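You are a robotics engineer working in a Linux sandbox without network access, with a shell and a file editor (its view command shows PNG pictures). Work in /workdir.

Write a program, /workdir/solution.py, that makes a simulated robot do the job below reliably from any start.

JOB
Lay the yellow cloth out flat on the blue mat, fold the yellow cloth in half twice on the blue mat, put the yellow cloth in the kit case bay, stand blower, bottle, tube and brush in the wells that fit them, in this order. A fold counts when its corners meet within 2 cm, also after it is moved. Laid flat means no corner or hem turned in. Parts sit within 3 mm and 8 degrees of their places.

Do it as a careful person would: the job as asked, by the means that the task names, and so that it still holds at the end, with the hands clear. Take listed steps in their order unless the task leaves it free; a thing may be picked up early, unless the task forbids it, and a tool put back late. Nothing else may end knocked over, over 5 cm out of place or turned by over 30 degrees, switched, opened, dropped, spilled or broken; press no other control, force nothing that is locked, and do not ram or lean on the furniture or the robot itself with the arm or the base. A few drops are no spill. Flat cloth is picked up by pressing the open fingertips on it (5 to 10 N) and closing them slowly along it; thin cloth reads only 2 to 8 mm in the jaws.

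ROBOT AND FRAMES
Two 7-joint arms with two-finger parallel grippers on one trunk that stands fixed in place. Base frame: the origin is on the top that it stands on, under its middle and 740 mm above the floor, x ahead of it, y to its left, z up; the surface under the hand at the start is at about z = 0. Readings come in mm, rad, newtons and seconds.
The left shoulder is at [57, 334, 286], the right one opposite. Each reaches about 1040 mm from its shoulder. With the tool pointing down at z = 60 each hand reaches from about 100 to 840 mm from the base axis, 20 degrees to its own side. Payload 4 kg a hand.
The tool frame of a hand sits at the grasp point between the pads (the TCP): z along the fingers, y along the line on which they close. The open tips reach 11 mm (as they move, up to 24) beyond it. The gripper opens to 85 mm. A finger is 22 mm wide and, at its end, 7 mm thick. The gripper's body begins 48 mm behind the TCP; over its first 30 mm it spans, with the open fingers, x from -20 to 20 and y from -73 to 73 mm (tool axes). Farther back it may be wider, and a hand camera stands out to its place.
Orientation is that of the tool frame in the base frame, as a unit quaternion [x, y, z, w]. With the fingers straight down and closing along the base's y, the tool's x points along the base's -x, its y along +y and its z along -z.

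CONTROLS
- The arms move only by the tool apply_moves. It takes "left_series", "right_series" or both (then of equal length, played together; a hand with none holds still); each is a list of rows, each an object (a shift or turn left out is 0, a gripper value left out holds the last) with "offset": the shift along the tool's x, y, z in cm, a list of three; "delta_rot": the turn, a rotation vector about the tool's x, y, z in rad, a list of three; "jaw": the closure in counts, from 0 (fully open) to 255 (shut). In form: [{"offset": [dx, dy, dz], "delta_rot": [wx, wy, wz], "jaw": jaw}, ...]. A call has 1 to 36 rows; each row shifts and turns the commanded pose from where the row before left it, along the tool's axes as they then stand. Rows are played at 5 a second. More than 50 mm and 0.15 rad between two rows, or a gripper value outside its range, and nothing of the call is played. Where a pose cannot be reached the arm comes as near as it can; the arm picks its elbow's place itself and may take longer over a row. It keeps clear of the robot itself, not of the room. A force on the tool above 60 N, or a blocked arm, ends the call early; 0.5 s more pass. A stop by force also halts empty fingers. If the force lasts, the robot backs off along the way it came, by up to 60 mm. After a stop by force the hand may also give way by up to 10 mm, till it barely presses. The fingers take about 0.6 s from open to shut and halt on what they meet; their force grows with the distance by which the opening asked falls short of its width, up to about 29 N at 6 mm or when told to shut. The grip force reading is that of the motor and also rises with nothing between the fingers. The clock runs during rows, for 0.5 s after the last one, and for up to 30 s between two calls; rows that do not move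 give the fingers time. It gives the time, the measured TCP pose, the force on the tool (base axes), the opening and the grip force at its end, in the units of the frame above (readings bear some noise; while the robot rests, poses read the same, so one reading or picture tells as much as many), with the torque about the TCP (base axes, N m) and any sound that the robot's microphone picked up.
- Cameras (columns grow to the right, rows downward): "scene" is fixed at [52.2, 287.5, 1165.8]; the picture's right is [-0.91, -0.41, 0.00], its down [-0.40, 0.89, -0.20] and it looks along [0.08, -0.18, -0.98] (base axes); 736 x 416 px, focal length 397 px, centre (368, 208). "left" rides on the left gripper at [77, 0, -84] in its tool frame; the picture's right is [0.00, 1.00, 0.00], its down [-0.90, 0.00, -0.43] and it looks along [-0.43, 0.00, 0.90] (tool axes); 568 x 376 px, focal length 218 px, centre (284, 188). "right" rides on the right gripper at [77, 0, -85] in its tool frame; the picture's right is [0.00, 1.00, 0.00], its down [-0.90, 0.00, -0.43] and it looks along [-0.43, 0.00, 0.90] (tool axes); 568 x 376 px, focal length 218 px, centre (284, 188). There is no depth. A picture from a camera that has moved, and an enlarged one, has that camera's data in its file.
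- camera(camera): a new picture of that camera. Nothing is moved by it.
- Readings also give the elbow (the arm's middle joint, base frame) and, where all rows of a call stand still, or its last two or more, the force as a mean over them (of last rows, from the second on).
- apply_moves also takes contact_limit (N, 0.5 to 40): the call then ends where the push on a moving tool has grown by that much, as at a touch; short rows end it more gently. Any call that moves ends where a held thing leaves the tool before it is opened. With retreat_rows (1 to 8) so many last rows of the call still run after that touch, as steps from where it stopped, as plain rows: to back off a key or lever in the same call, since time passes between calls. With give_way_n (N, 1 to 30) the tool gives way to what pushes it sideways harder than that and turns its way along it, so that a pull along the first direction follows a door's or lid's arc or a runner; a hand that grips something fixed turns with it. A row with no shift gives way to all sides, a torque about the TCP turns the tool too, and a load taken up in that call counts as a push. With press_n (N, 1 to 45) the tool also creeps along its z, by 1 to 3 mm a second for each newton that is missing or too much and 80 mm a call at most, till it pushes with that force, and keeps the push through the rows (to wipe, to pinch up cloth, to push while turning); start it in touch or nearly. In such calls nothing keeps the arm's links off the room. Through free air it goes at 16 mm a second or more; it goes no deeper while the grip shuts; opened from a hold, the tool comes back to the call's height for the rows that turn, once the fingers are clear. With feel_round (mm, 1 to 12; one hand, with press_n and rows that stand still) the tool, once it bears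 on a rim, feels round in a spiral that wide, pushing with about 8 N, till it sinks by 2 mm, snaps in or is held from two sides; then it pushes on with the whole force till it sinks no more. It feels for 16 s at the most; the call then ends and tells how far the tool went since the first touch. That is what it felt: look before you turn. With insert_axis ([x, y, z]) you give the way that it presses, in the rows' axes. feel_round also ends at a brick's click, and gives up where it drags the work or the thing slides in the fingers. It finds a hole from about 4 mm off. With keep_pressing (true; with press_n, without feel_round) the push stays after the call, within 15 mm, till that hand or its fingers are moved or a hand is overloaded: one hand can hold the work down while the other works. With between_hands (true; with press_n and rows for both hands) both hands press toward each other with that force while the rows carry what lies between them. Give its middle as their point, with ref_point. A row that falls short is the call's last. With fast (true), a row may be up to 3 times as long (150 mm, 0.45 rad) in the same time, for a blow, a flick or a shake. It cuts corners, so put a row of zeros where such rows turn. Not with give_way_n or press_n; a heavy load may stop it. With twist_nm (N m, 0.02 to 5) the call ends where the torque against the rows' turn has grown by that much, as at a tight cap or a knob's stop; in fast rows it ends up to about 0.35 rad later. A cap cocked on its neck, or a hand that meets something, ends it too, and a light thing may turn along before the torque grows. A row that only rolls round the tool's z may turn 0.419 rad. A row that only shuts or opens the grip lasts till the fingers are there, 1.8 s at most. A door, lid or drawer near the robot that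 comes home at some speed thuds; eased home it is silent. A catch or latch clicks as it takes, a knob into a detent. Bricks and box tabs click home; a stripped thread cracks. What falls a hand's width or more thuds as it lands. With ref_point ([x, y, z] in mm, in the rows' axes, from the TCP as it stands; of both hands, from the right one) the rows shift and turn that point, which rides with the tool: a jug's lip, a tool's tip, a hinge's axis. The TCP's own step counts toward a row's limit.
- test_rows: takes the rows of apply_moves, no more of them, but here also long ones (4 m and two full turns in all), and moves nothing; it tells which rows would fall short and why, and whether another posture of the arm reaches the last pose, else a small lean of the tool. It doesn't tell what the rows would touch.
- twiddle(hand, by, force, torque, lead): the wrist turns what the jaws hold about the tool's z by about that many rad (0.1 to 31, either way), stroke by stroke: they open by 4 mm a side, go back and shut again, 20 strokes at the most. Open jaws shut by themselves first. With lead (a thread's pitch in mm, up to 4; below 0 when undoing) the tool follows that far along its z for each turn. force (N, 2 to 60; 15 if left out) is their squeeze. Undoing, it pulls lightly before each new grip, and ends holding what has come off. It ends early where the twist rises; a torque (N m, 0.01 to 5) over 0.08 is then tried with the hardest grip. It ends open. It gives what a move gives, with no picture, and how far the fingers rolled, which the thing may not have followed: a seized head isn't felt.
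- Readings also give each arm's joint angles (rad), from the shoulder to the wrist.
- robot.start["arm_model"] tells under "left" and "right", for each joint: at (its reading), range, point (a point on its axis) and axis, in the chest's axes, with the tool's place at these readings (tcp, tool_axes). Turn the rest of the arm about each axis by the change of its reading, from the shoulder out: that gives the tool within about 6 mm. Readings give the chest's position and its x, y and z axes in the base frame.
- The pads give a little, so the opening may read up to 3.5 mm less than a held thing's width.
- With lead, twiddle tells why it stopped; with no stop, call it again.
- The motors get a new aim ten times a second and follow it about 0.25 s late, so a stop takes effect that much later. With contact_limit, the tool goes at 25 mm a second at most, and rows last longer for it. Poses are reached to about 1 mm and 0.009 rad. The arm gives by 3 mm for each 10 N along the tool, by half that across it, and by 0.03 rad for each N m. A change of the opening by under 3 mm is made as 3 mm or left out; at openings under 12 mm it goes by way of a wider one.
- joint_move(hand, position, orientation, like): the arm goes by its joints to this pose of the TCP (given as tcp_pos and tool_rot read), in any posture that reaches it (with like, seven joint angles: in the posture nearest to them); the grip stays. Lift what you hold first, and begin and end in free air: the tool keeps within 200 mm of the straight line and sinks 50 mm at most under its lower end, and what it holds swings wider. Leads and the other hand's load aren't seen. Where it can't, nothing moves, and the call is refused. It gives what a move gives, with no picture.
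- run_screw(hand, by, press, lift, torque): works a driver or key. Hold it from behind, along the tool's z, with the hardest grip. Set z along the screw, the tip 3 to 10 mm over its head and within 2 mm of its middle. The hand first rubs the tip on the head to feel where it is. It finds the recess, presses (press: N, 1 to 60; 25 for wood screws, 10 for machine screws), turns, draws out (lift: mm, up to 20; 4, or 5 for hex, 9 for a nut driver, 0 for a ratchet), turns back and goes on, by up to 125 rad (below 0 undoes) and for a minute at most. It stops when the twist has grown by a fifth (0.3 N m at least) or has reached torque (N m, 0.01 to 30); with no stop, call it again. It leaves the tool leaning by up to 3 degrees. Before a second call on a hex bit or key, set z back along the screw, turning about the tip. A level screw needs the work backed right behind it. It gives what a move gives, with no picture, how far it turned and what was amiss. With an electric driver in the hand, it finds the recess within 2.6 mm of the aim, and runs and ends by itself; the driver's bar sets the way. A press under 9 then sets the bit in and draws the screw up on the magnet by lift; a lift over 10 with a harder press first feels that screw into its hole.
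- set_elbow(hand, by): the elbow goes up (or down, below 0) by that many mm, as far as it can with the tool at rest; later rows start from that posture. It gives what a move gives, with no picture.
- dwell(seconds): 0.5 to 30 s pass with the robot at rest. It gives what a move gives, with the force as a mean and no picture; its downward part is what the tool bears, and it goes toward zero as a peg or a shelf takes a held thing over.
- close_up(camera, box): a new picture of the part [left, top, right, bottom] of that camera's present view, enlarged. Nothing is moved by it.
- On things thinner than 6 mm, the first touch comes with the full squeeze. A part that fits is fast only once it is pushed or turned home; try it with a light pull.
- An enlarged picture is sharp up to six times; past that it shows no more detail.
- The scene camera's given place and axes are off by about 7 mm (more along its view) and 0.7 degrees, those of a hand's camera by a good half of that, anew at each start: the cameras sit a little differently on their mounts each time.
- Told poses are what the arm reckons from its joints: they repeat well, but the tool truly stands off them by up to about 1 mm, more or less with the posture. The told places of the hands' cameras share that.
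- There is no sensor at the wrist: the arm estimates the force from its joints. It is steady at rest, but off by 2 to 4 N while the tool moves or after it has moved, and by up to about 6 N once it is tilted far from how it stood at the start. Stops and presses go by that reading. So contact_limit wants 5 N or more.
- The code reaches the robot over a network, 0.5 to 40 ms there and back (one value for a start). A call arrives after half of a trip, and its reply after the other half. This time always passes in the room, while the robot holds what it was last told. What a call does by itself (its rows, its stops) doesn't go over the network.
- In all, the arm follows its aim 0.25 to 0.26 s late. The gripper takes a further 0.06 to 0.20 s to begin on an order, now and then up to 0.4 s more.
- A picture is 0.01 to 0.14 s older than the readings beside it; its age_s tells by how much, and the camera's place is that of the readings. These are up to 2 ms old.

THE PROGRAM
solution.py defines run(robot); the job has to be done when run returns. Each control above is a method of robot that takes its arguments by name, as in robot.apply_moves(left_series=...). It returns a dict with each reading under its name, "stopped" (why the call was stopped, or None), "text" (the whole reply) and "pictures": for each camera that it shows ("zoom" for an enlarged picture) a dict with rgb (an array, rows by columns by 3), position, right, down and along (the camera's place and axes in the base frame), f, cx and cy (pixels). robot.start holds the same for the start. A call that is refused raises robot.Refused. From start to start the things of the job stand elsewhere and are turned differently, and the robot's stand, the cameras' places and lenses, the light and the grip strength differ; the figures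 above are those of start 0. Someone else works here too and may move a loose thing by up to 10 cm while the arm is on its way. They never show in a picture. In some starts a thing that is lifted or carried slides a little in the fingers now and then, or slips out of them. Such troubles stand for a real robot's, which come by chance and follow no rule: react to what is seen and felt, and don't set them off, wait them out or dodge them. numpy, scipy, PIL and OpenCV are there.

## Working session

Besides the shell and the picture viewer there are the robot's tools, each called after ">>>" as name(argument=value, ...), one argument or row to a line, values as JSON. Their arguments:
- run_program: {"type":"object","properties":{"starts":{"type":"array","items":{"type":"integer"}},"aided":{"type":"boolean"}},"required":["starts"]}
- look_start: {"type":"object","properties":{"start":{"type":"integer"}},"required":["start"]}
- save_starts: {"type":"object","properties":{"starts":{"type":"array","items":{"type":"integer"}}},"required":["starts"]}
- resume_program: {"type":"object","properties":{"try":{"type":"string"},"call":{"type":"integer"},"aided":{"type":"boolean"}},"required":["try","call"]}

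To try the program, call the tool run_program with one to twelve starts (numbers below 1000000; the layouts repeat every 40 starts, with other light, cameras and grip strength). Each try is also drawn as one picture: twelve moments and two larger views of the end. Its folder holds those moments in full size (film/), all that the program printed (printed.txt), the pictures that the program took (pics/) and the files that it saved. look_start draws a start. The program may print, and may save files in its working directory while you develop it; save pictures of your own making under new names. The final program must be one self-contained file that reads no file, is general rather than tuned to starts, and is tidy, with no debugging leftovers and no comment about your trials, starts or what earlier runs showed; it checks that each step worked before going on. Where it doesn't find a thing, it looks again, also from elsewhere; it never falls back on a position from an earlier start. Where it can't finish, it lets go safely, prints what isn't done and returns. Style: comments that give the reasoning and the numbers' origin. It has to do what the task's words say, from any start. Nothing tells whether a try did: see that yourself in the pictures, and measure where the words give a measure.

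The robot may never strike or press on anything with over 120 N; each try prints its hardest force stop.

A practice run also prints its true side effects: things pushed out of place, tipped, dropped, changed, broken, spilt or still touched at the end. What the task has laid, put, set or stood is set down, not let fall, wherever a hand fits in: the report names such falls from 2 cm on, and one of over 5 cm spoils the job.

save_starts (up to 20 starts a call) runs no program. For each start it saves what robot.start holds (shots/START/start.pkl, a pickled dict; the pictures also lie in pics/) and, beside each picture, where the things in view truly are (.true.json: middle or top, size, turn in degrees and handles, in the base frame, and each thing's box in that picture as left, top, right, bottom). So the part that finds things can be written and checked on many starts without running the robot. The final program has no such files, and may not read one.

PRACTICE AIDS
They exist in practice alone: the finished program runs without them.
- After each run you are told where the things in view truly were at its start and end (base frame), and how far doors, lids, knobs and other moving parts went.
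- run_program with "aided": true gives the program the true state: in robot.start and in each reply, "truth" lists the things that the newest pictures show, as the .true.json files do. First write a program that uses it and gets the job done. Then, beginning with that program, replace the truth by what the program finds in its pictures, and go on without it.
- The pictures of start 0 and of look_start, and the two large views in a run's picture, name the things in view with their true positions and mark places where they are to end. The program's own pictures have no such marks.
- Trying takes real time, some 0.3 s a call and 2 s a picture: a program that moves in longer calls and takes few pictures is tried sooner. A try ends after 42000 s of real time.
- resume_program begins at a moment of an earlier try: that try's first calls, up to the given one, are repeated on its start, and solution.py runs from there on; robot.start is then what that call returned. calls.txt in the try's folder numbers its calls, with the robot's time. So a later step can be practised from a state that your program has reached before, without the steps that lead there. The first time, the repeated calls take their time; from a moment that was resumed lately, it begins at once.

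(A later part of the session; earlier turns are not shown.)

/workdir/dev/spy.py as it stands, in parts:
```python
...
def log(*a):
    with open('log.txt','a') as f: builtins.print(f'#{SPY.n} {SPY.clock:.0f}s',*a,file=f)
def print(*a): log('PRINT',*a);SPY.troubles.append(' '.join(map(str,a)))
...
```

View /workdir/pics/a.png

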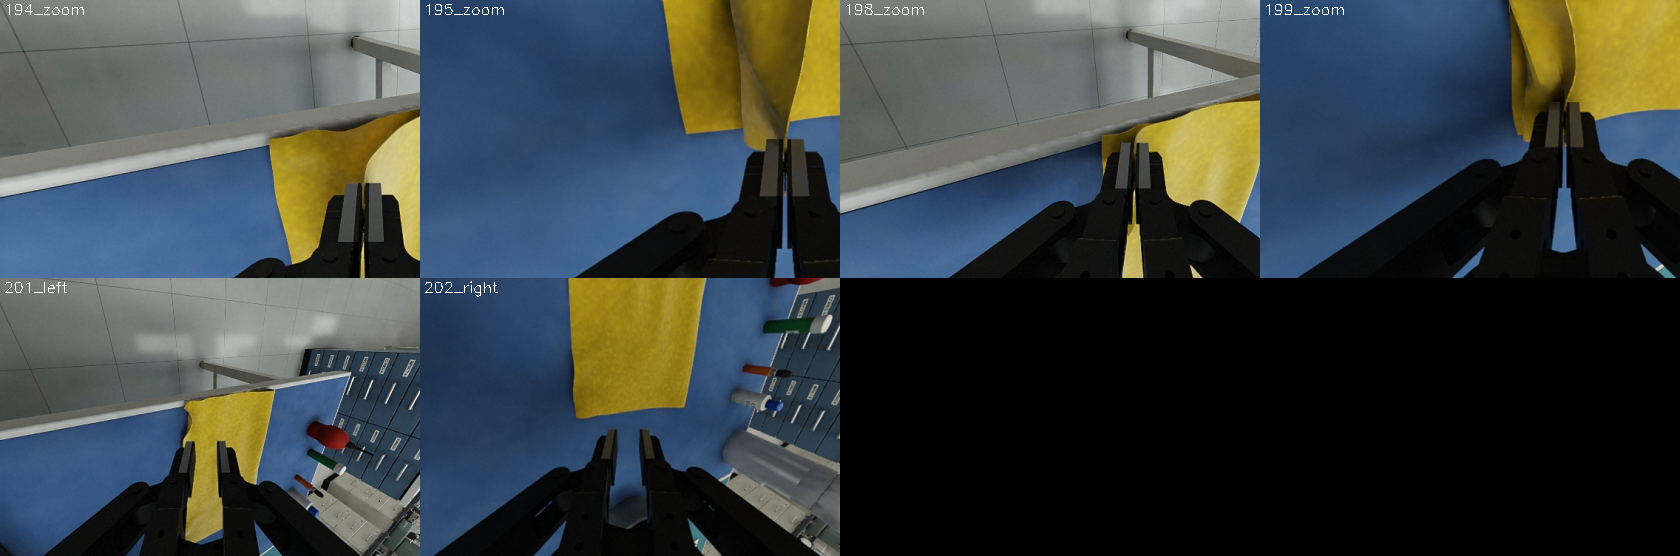

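```bash
cd /workdir/dev; cat > t36.py <<'EOF'
import re,glob,sys,json,numpy as np
def rows(d):
    for l in open(d+'/log.txt'):
        m=re.search(r'STAGE (\d) (\[\[.*?\]\])',l)
        if m: yield int(m.group(1)),np.array(json.loads(m.group(2)),float)
def shear(C):
    o=np.argsort(np.arctan2(*(C[:,:2]-C[:,:2].mean(0)).T[::-1]));P=C[o,:2]  # near-right, far-right, far-left, near-left
    u=(P[1]-P[0]+P[2]-P[3])/2;v=(P[3]-P[0]+P[2]-P[1])/2
    return o,np.degrees(np.arcsin(u@v/np.linalg.norm(u)/np.linalg.norm(v))),np.degrees(np.arctan2(u[1],u[0]))
for r in sys.argv[1:]:
  for d in sorted(glob.glob(f'/workdir/runs/{r}_start*')):
    R=list(rows(d))
    for (s,C),(s2,D) in zip(R,R[1:]):
        if s==1 and s2!=1:
            o,g,t=shear(C);D=D[o]
            print(d[-11:],f'shear {g:5.1f} turn {t:5.1f} z',C[o,2].astype(int),'->',s2,'near',(D[0]-D[3]).astype(int),'far',(D[1]-D[2]).astype(int),'y',int(D[:,1].mean()))
EOF
python3 t36.py 047 056 058; grep -n "def fold_once" -A42 cloth_v047.py | head -80
```

```text
/047_start0 shear  -2.0 turn  -2.9 z [2 2 1 5] -> 2 near [18 -3  5] far [8 2 1] y -70
047_start12 shear  -1.2 turn   1.9 z [ 1  1 15  8] -> 2 near [0 0 1] far [-5 -2  0] y -71
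/047_start2 shear  -2.2 turn  -5.6 z [4 1 1 6] -> 2 near [-1 27  5] far [-7 -7  1] y -73
/047_start3 shear  -3.0 turn  -0.9 z [1 2 2 2] -> 0 near [15  0  0] far [ 20 -10   4] y -58
/047_start3 shear   3.6 turn   3.1 z [ 1  1  3 12] -> 2 near [-13 -14   0] far [-12   0  -4] y -67
/047_start4 shear  -2.8 turn  -1.0 z [ 8  1  1 12] -> 2 near [11  1 10] far [ 9 -1  0] y -69
/047_start5 shear  -2.2 turn  -5.5 z [1 1 1 1] -> 2 near [13 -1  3] far [ 5 -1 -1] y -70
056_start13 shear  -0.9 turn  -1.2 z [1 3 5 1] -> 0 near [15 53 -1] far [ 14  -3 -13] y 88
056_start13 shear  -3.7 turn  -2.7 z [23  1  1  1] -> 2 near [-6 -5 -4] far [4 2 1] y 118
056_start14 shear   2.4 turn   4.1 z [1 2 1 1] -> 2 near [0 1 0] far [-9 20  1] y -24
056_start15 shear  -2.4 turn  -2.4 z [5 8 1 1] -> 2 near [-7  8 -2] far [12 19 -1] y 56
056_start16 shear  -0.4 turn  -0.3 z [10  1  3  5] -> 2 near [-1  2  1] far [-6 13  0] y -26
056_start17 shear  -3.1 turn  -2.1 z [1 1 1 1] -> 0 near [ 12 -14   5] far [  5 -20   4] y 4
056_start17 shear   1.1 turn  -0.9 z [1 8 6 1] -> 2 near [-18  18  -1] far [ 3 10 -2] y 117
056_start18 shear  -1.1 turn  -2.1 z [ 8  1 10  1] -> 2 near [12  7 -3] far [ 2 16  3] y -25
056_start19 shear  -5.0 turn  -1.4 z [2 2 1 5] -> 2 near [ 0 21  3] far [ 4 13 -7] y -13
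056_start20 shear  -2.1 turn  -1.7 z [2 2 1 1] -> 2 near [18 11  1] far [-6 22 -5] y -16
056_start21 shear   0.2 turn   1.0 z [1 5 1 1] -> 2 near [3 8 1] far [-10  12   3] y -124
056_start23 shear   3.5 turn  -0.3 z [5 1 1 1] -> 2 near [-6 14  3] far [-17  39   8] y -18
056_start23 shear   1.8 turn   3.7 z [10 18  1  1] -> 0 near [293  10   1] far [294  11  13] y 47
056_start24 shear  -1.3 turn  -1.2 z [ 1  8 11  1] -> 2 near [ 2  9 -2] far [26 20  7] y 119
/058_start0 shear  -1.1 turn  -0.7 z [ 3  3  1 15] -> 2 near [-305  -13   -3] far [-299   12  -19] y 34
058_start16 shear  -4.1 turn  -4.0 z [1 1 1 4] -> 2 near [-304  -13    0] far [-295   14  -11] y 29
058_start18 shear   1.6 turn   0.1 z [7 1 1 6] -> 2 near [-308    1    1] far [-297   -6   11] y 26
058_start19 shear  -1.4 turn  -1.8 z [12 -1 -5  1] -> 2 near [-309    7    1] far [-307   11   -7] y 30
058_start20 shear  -1.9 turn   3.2 z [ 2  2 11  1] -> 2 near [-308   -7    3] far [-311   -1   -2] y 37
058_start40 shear  -2.6 turn  -2.5 z [1 1 2 7] -> 0 near [   4 -308   -6] far [   1 -306   -4] y 48
058_start40 shear  -1.0 turn  -0.5 z [1 1 1 1] -> 2 near [-308    2    0] far [-308    4   -5] y 26
058_start60 shear  -4.5 turn  -3.6 z [2 3 5 7] -> 0 near [-307    2   -1] far [-299   27   -5] y 42
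058_start66 shear   0.7 turn   2.5 z [ 17   2 -11   1] -> 0 near [-309   -1    0] far [-301   15   -7] y 30
477:    def fold_once(self, outline):
478-        """Lifted along its middle, the cloth hangs with its halves face to face, and is trailed down so.
479-        The corners are never touched, so they stay flat. The crease is laid along x, which puts the
480-        hands side by side for the next fold; it is trailed toward the case, which is then not in the way."""
481-        ways = [self.crease_way(outline, across, 90) for across in (0, 90)]
482-        for way in sorted(filter(None, ways), key=lambda way: way.cost):
483-            log('fold 1', round(bearing(span_of(way.poses[0]))))
484-            poses, widths = self.take(outline, way, MIDDLE) or (None, None)
485-            if poses and min(widths.values()) > EMPTY:
486-                self.let_fall_over(self.trail(way, poses), 90, 2)
487-                return
488-            if poses:
489-                self.unpinch(poses, MIDDLE.opening)
490-                raise Trouble("the cloth wasn't pinched up for its first fold")
491-        self.start_over(outline)
492-
493-    def start_over(self, outline):
494-        self.stage = HEAP
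495-        self.flatten(outline)
496-
497-    def flip_way(self, outline, toward):
498-        """The way to turn one end of the strip over onto the one that faces toward. The arch is lower than
499-        a half circle, so the lower half isn't lifted. The hand that has the cloth's corners aims for theirs."""
500-        marks, goals = (edge_marks(outline.side(facing), SCOOP_TWO) for facing in (toward + 180, toward))
501-        points, ends = np.array([mark.point for mark in marks]), np.array([mark.point for mark in goals[::-1]])
502-        hem = np.argmin(points[:, 1])
503-        ends[1 - hem] = ends[hem] + (np.linalg.norm(points[0] - points[1]) - 1) * unit(ends[1 - hem] - ends[hem])
504-        ends -= at_height(5 * goals[0].inward, 0)  # the hems keep a bend from the scoop, which leaves them short
505-        stations = [points + (1 - np.cos(angle)) / 2 * (ends - points) + 85 * np.sin(angle) * UP
506-                    for angle in np.radians([0, 20, 45, 70, 90, 110, 135, 155, 172, 180])]
507-        return self.pair_way(marks, stations, SCOOP_TWO)
508-
509-    def brush_out(self, poses, ahead):
510-        """Lets go of an end that was turned over. The scooped ridge falls forward with its hems bent back,
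511-        so the rear fingers then brush it out, 3 above the packet: touching, they would drag its upper half."""
512-        opening = 56.0
513-        above, rear = tip_reach(opening) - tip_reach(0) + 6.5, opening / 2 - 3
514-        self.arms.go(Step(shifted(poses, rear * ahead, above + 5), dict.fromkeys(HANDS, opening), rows=6), Step(rows=3))
515-        if DEBUG: both(self.site, 'open')
516-        if IRON:
517-            at = rear + SCOOP_TWO.depth + 2
518-            self.arms.go(*(Step(shifted(poses, far * ahead, above), speed=35) for far in (rear, at)), Step(shifted(poses, at * ahead, above - 6.5), speed=15),
519-                         Step(rows=5), Step(shifted(poses, at * ahead, above), speed=30), Step(shifted(poses, at * ahead, 70)))
```

```bash
cd /workdir; ls; ls dev; wc -l dev/*.py | tail -60; cat mk
```

```text
__pycache__
dev
fl
lg
ll
mk
mont.py
pics
pl
runs
shots
solution.py
start0
summ.py
sv
cloth.py
cloth_old.py
cloth_v047.py
cloth_v056.py
cloth_v057.py
cloth_v2.py
cloth_v3.py
cloth_v4.py
core.py
corners.py
e1.py
e10.py
e11.py
e12.py
e13.py
e14.py
e15.py
e16.py
e17.py
e18.py
e19.py
e2.py
e20.py
e21.py
e22.py
e23.py
e24.py
e25.py
e26.py
e27.py
e28.py
e29.py
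e3.py
e30.py
e31.py
e4.py
e5.py
e6.py
e7.py
e8.py
e9.py
ed.py
fake.py
fold.py
full.py
hang.py
lib0.py
lib1.py
lib2.py
lib3.py
looks.py
m009.pkl
mounts.pkl
off.py
outline.py
parts.py
parts_v047.py
picof.py
probe.py
spy.py
state
survey.py
t1.py
t10.py
t11.py
t12.py
t13.py
t14.py
t15.py
t16.py
t17.py
t18.py
t19.py
t2.py
t20.py
t21.py
t22.py
t23.py
t24.py
t25.py
t26.py
t27.py
t28.py
t29.py
t3.py
t30.py
t31.py
t32.py
t33.py
t34.py
t35.py
t36.py
t4.py
t5.py
t6.py
t7.py
t8.py
t9.py
vision.py
    11 dev/e6.py
    20 dev/e7.py
    25 dev/e8.py
    12 dev/e9.py
     8 dev/ed.py
    25 dev/fake.py
     8 dev/fold.py
    11 dev/full.py
    80 dev/hang.py
    87 dev/lib0.py
    64 dev/lib1.py
    40 dev/lib2.py
    30 dev/lib3.py
    13 dev/looks.py
    32 dev/off.py
   208 dev/outline.py
   424 dev/parts.py
   408 dev/parts_v047.py
     9 dev/picof.py
    17 dev/probe.py
    90 dev/spy.py
   135 dev/survey.py
    13 dev/t1.py
    20 dev/t10.py
    27 dev/t11.py
    17 dev/t12.py
    25 dev/t13.py
    44 dev/t14.py
    13 dev/t15.py
     4 dev/t16.py
    16 dev/t17.py
    19 dev/t18.py
    10 dev/t19.py
    19 dev/t2.py
     5 dev/t20.py
    17 dev/t21.py
    17 dev/t22.py
    12 dev/t23.py
    32 dev/t24.py
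    11 dev/t25.py
    11 dev/t26.py
    18 dev/t27.py
     9 dev/t28.py
    23 dev/t29.py
     9 dev/t3.py
    18 dev/t30.py
    27 dev/t31.py
    17 dev/t32.py
    14 dev/t33.py
    18 dev/t34.py
     6 dev/t35.py
    16 dev/t36.py
    22 dev/t4.py
    27 dev/t5.py
    17 dev/t6.py
     8 dev/t7.py
    15 dev/t8.py
    14 dev/t9.py
   462 dev/vision.py
  8204 total
#!/bin/bash
cd /workdir/dev; for f in "$@"; do cat $f.py; echo; echo; done > ../solution.py; python3 -m py_compile ../solution.py
```

```bash
cd /workdir; wc -l dev/{core,vision,survey,outline,hang,cloth,parts,spy,lib3,fold,full}.py; cat dev/core.py
```

```text
   322 dev/core.py
   462 dev/vision.py
   135 dev/survey.py
   208 dev/outline.py
    80 dev/hang.py
   710 dev/cloth.py
   424 dev/parts.py
    90 dev/spy.py
    30 dev/lib3.py
     8 dev/fold.py
    11 dev/full.py
  2480 total
from dataclasses import dataclass, replace
from functools import cached_property
import itertools
import re

import cv2
import numpy as np
from scipy import ndimage
from scipy.optimize import least_squares
from scipy.spatial.distance import cdist
from scipy.spatial.transform import Rotation

# Lengths are in mm and angles in degrees, in the base frame, unless a name says otherwise.

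HANDS = ("left", "right")
SIDE = {"left": 1, "right": -1}
OTHER = {"left": "right", "right": "left"}
UP = np.array([0.0, 0.0, 1.0])
TOOL_DOWN = np.diag([-1.0, 1.0, -1.0])
JAW_MAX, HALF_FINGER = 85.0, 11.0
ROW_S, ROW_RAD, CALL_ROWS = 0.2, 0.14, 36  # apply_moves' row time and limits, the turn with a margin
FULL_SPEED = 240.0                         # mm/s: 48 of the 50 mm allowed in a row

# From arm_model: the wrist lies 310 behind the TCP; with these links and the elbow's
# stop at 145 degrees it can be 243 to 735 from the shoulder. A margin is kept at both ends.
SHOULDER = {hand: np.array([60.0, 330.0 * SIDE[hand], 286.0]) for hand in HANDS}
UPPER_ARM, FOREARM, WRIST_BACK = 421.0, 314.0, 310.0
WRIST_NEAR, WRIST_FAR = 256.0, 712.0
WRIST_BEND, WRIST_ROLL = 110.0, 165.0  # the last two joints stop at 117 and 175


class Trouble(Exception):
    """A step did not work; the message says what was seen or felt."""


def unit(vector):
    return np.asarray(vector, float) / max(np.linalg.norm(vector), 1e-9)


def heading(angle):
    return np.array([np.cos(np.radians(angle)), np.sin(np.radians(angle))])


def bearing(vector):
    return float(np.degrees(np.arctan2(vector[1], vector[0])))


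def wrap(angle):
    return (angle + 180.0) % 360.0 - 180.0


def left_of(vector):
    return np.array([-vector[1], vector[0]])


def at_height(xy, z):
    xy = np.asarray(xy, float)[..., :2]
    return np.concatenate([xy, np.full(xy.shape[:-1] + (1,), float(z))], axis=-1)


def tip_reach(opening):
    """How far the tips stand beyond the TCP: an arc through the stated 11 (open) and 24 (shut)."""
    return 24.4 - 57.0 + np.sqrt(57.0 ** 2 - (opening / 2 - 5.0) ** 2)


# ---------------------------------------------------------------- moving the arms


@dataclass(frozen=True, eq=False)
class Pose:
    """A hand's pose. At yaw 0 it closes along y, with its camera toward the robot; yaw is not
    wrapped, so that a turn never crosses the wrist's stop. lean points where the wrist leans to."""
    pos: np.ndarray
    yaw: float
    lean: np.ndarray = (0.0, 0.0)

    def __post_init__(self):
        object.__setattr__(self, "pos", np.array(self.pos, float))
        object.__setattr__(self, "lean", np.array(self.lean, float))

    @cached_property
    def axes(self):
        lean = Rotation.from_rotvec([-self.lean[1], self.lean[0], 0.0], degrees=True)
        return (lean * Rotation.from_euler("z", self.yaw, degrees=True)).as_matrix() @ TOOL_DOWN

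    @property
    def wrist(self):
        return self.pos - WRIST_BACK * self.axes[:, 2]

    def moved(self, shift):
        return replace(self, pos=self.pos + shift)

    def raised(self, by):
        return self.moved([0.0, 0.0, by])

    def toward(self, other, share):
        return Pose(self.pos + share * (other.pos - self.pos), self.yaw + share * (other.yaw - self.yaw),
                    self.lean + share * (other.lean - self.lean))


def tilted(pos, yaw, tilt):
    """A pose tilted about the closing line, with the camera on the upper side."""
    return Pose(pos, yaw, tilt * heading(yaw))


def middle_yaw(hand, pose):
    """The yaw at which the last joint is at zero: the camera then faces away from the shoulder."""
    return bearing(pose.wrist - SHOULDER[hand]) + 180.0 * SIDE[hand]


def unwound(hand, pose):
    """The same pose, its yaw counted within the wrist's range."""
    middle = middle_yaw(hand, pose)
    return replace(pose, yaw=middle + wrap(pose.yaw - middle))


def forearm(hand, pose):
    """The direction from the elbow, in its highest place, to the wrist."""
    reach = pose.wrist - SHOULDER[hand]
    span = np.linalg.norm(reach)
    share = np.clip((span ** 2 + FOREARM ** 2 - UPPER_ARM ** 2) / (2 * span * FOREARM), -1, 1)
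    return share * reach / span - np.sqrt(1 - share ** 2) * unit(UP - reach * reach[2] / span ** 2)


def plain_posture(hand, pose):
    """The seven joint angles at which the arm takes this pose within one upright plane."""
    azimuth, lower, tool = bearing(pose.wrist - SHOULDER[hand]), forearm(hand, pose), pose.axes[:, 2]
    upper, hinge = unit(pose.wrist - FOREARM * lower - SHOULDER[hand]), at_height(heading(azimuth + 90), 0)

    def angle(first, second, axis):
        return np.degrees(np.arctan2(np.linalg.det([first, second, axis]), first @ second))

    bend, roll = unit(np.cross(lower, tool)), middle_yaw(hand, pose) - pose.yaw
    roll += wrap(angle(bend, -pose.axes[:, 1], tool) - roll)
    return np.array([-SIDE[hand] * azimuth, angle(UP, upper, hinge), 0, angle(upper, lower, hinge),
                     SIDE[hand] * angle(hinge, bend, lower), angle(lower, tool, bend), SIDE[hand] * roll])


def in_reach(hand, pose, roll=WRIST_ROLL):
    """Whether the arm takes this pose in its plain posture, with all joints well within their ranges."""
    return (WRIST_NEAR < np.linalg.norm(pose.wrist - SHOULDER[hand]) < WRIST_FAR
            and bool(np.all(np.abs(plain_posture(hand, pose)[5:]) < (WRIST_BEND, roll))))


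def row_between(old, new):
    return {"offset": (old.axes.T @ (new.pos - old.pos) / 10).tolist(),
            "delta_rot": Rotation.from_matrix(old.axes.T @ new.axes).as_rotvec().tolist()}


def hand_balls(pose, opening):
    """The hand and wrist as balls (middles, radii), measured in the other hand's pictures."""
    finger = [(x, side * (opening / 2 + 3.5), tip_reach(opening) - back, 5.5)
              for x in (-6, 6) for back in (5.5, 15, 25, 35) for side in (-1, 1)]
    links = [(0, side * y, z, radius) for side in (-1, 1)
             for y, z, radius in ((opening / 2 + 14, -20, 17), (opening / 4 + 30, -45, 21), (46, -68, 23))]
    body = [(0, 0, -70, 32), (0, 0, -110, 42), (82, 0, -98, 22), (50, 0, -100, 24), (-34, 0, -98, 27),
            (52, 25, -148, 33), (52, -25, -148, 33)] + [(0, 0, z, 52) for z in range(-160, -320, -50)]
    balls = np.array(finger + links + body, float)
    return pose.pos + balls[:, :3] @ pose.axes.T, balls[:, 3]


def gap_between(first, second):
    """The least gap between two sets of balls."""
    return float(np.min(cdist(first[0], second[0]) - first[1][:, None] - second[1]))


def hands_gap(poses, opening):
    """The gap between the hands. The robot itself holds their points 178 behind the TCP about 131 apart."""
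    wrists = [poses[hand].pos - 178 * poses[hand].axes[:, 2] for hand in HANDS]
    return min(np.linalg.norm(wrists[0] - wrists[1]) - 133,
               gap_between(*(hand_balls(poses[hand], opening) for hand in HANDS)))


def arms_gap(poses):
    """The gap between the forearms, which the robot keeps about 140 apart."""
    left, right = (poses[hand].wrist - np.linspace(0, FOREARM, 9)[:, None] * forearm(hand, poses[hand]) for hand in HANDS)
    return cdist(left, right).min() - 140


def along_way(first, last, pitch=40.0):
    """Both hands' poses along a straight stretch, about pitch mm (or half as many degrees) apart."""
    length = max(max(np.linalg.norm(last[hand].pos - first[hand].pos), 2 * abs(last[hand].yaw - first[hand].yaw))
                 for hand in last)
    return [{**first, **{hand: first[hand].toward(last[hand], share) for hand in last}}
            for share in np.linspace(0, 1, int(length / pitch) + 2)[1:]]


@dataclass
class Step:
    """One straight stretch for one or both hands; the jaws go evenly to their new opening."""
    poses: dict = None
    jaws: dict = None
    speed: float = FULL_SPEED
    rows: int = 1


class Arms:
    """Turns absolute poses into apply_moves' relative rows and keeps the newest readings."""

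    def __init__(self, robot):
        self.robot = robot
        self.readings = dict(robot.start)
        self.aim, self.jaw = {}, {}
        for hand in HANDS:
            self.aim[hand] = self.first_pose(hand)
            self.jaw[hand] = self.width(hand)

    def first_pose(self, hand):
        pose = self.measured(hand, 0.0)
        last_joint = np.degrees(self.readings[hand + "_joint angles"][6])
        return self.measured(hand, middle_yaw(hand, pose) - SIDE[hand] * last_joint)

    def measured(self, hand, near_yaw):
        axes = Rotation.from_quat(self.readings[hand + "_tool_rot"]).as_matrix()
        back = -axes[:, 2]
        lean = unit(back[:2]) * np.degrees(np.arctan2(np.linalg.norm(back[:2]), back[2]))
        upright = Rotation.from_rotvec([lean[1], -lean[0], 0.0], degrees=True).as_matrix() @ axes
        yaw = near_yaw + wrap(bearing(-upright[:, 0]) - near_yaw)
        return Pose(self.readings[hand + "_tcp_pos"], yaw, lean)

    def pose(self, hand):
        return self.measured(hand, self.aim[hand].yaw)

    def width(self, hand):
        return self.readings[hand + "_width"]

    def force(self, hand):
        return np.array(self.readings[hand + "_ft_force"], float)

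    def winding(self, hand):
        """How far the first and third joints have wound away from the plain posture."""
        off = np.degrees(self.readings[hand + "_joint angles"]) - plain_posture(hand, self.pose(hand))
        return np.abs(off[[0, 2]]).max()

    def unwind(self, hand):
        """Brings the arm back to its plain posture, if it can. The hand ends where it began."""
        pose = self.pose(hand)
        log('unwind', hand, round(self.winding(hand)))
        try:
            self.readings.update(self.robot.joint_move(
                hand=hand, position=pose.pos.tolist(), orientation=Rotation.from_matrix(pose.axes).as_quat().tolist(),
                like=np.radians(plain_posture(hand, pose)).tolist()))
        except self.robot.Refused as refusal:
            print("The arm keeps its posture:", refusal)
        self.aim[hand] = self.pose(hand)

    def rows_for(self, steps, hands):
        """The rows of these steps, each with the aims and openings that it leads to."""
        aim, jaw, rows = dict(self.aim), dict(self.jaw), []
        for step in steps:
            first, first_jaw = dict(aim), dict(jaw)
            goal, count = {**aim, **(step.poses or {})}, step.rows
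            for hand in hands:
                shift = np.linalg.norm(goal[hand].pos - aim[hand].pos)
                marks = [aim[hand].toward(goal[hand], share).axes for share in np.linspace(0, 1, 5)]
                turn = 4 * max(Rotation.from_matrix(a.T @ b).magnitude() for a, b in zip(marks, marks[1:]))
                count = max(count, int(np.ceil(shift / (step.speed * ROW_S))), int(np.ceil(turn / ROW_RAD)))
            for share in np.arange(1, count + 1) / count:
                row = {}
                for hand in hands:
                    new = first[hand].toward(goal[hand], share)
                    row[hand], aim[hand] = row_between(aim[hand], new), new
                    if hand in (step.jaws or {}):
                        jaw[hand] = first_jaw[hand] + share * (step.jaws[hand] - first_jaw[hand])
                        row[hand]["jaw"] = int(np.clip(round(255 * (1 - jaw[hand] / JAW_MAX)), 0, 255))
                rows.append((row, dict(aim), dict(jaw)))
        return rows

    def move(self, *steps, **options):
        """Plays the steps. Returns why they ended early, or None."""
        hands = [hand for hand in HANDS if any(hand in {**(s.poses or {}), **(s.jaws or {})} for s in steps)]
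        rows = self.rows_for(steps, hands)
        for first in range(0, len(rows), CALL_ROWS):
            part = rows[first:first + CALL_ROWS]
            series = {hand + "_series": [row[hand] for row, *_ in part] for hand in hands}
            reply = self.robot.apply_moves(**series, **options)
            self.readings.update(reply)
            short = next((line for line in reply["text"].splitlines() if "out of reach" in line), None)
            cause = reply["stopped"] or short
            last = re.search(r"row (\d+)", reply["text"]) if cause else None
            _, self.aim, self.jaw = part[min(int(last.group(1)), len(part)) - 1 if last else -1]
            # Rows add to the robot's own aim, which it resets at a stop or at a joint's end. The readings
            # show that aim, except while the tool presses on something or the hands are held apart.
            apart = hands_gap(self.aim, max(self.jaw.values())) > 0
            for hand in hands:
                seen, aim = self.pose(hand), self.aim[hand]
                astray = (np.linalg.norm(seen.lean - aim.lean) > 1.5
                          or np.linalg.norm(seen.pos - aim.pos) > 1.5 and seen.pos[2] > 75)
                if DEBUG and not cause and (np.linalg.norm(seen.pos - aim.pos) > 4 or np.linalg.norm(seen.lean - aim.lean) > 1): log('OFF', hand, apart, R0(seen.pos - aim.pos, 1), R0(seen.lean - aim.lean, 1))
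                if cause or "press_n" in options or astray and apart:
                    self.aim[hand] = seen
            if cause:
                return cause
        return None

    def go(self, *steps, **options):
        """Plays steps that have to run to their end."""
        cause = self.move(*steps, **options)
        if cause:
            raise Trouble(f"a move ended early: {cause}")

    def settle(self, *steps):
        """Plays steps that end in free air and rests there, so that pictures and readings agree."""
        self.go(*steps, Step(rows=2))
        for hand in steps[-1].poses:
            self.aim[hand] = replace(self.aim[hand], pos=self.pose(hand).pos)

    def can_follow(self, way):
        """Asks the robot whether the hands can go through these poses from where they are."""
        aim, series = dict(self.aim), {hand: [] for hand in HANDS if any(hand in poses for poses in way)}
        for poses in way:
            first, goal = dict(aim), {**aim, **poses}
            count = int(max(abs(goal[hand].yaw - aim[hand].yaw) for hand in series) // 60) + 1
            for share, hand in itertools.product(np.arange(1, count + 1) / count, series):
                new = first[hand].toward(goal[hand], share)
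                series[hand].append(row_between(aim[hand], new))
                aim[hand] = new
        try:
            text = self.robot.test_rows(**{hand + "_series": rows for hand, rows in series.items()})["text"]
        except self.robot.Refused:
            return False
        return "every row is in reach" in text and "fall short" not in text
```

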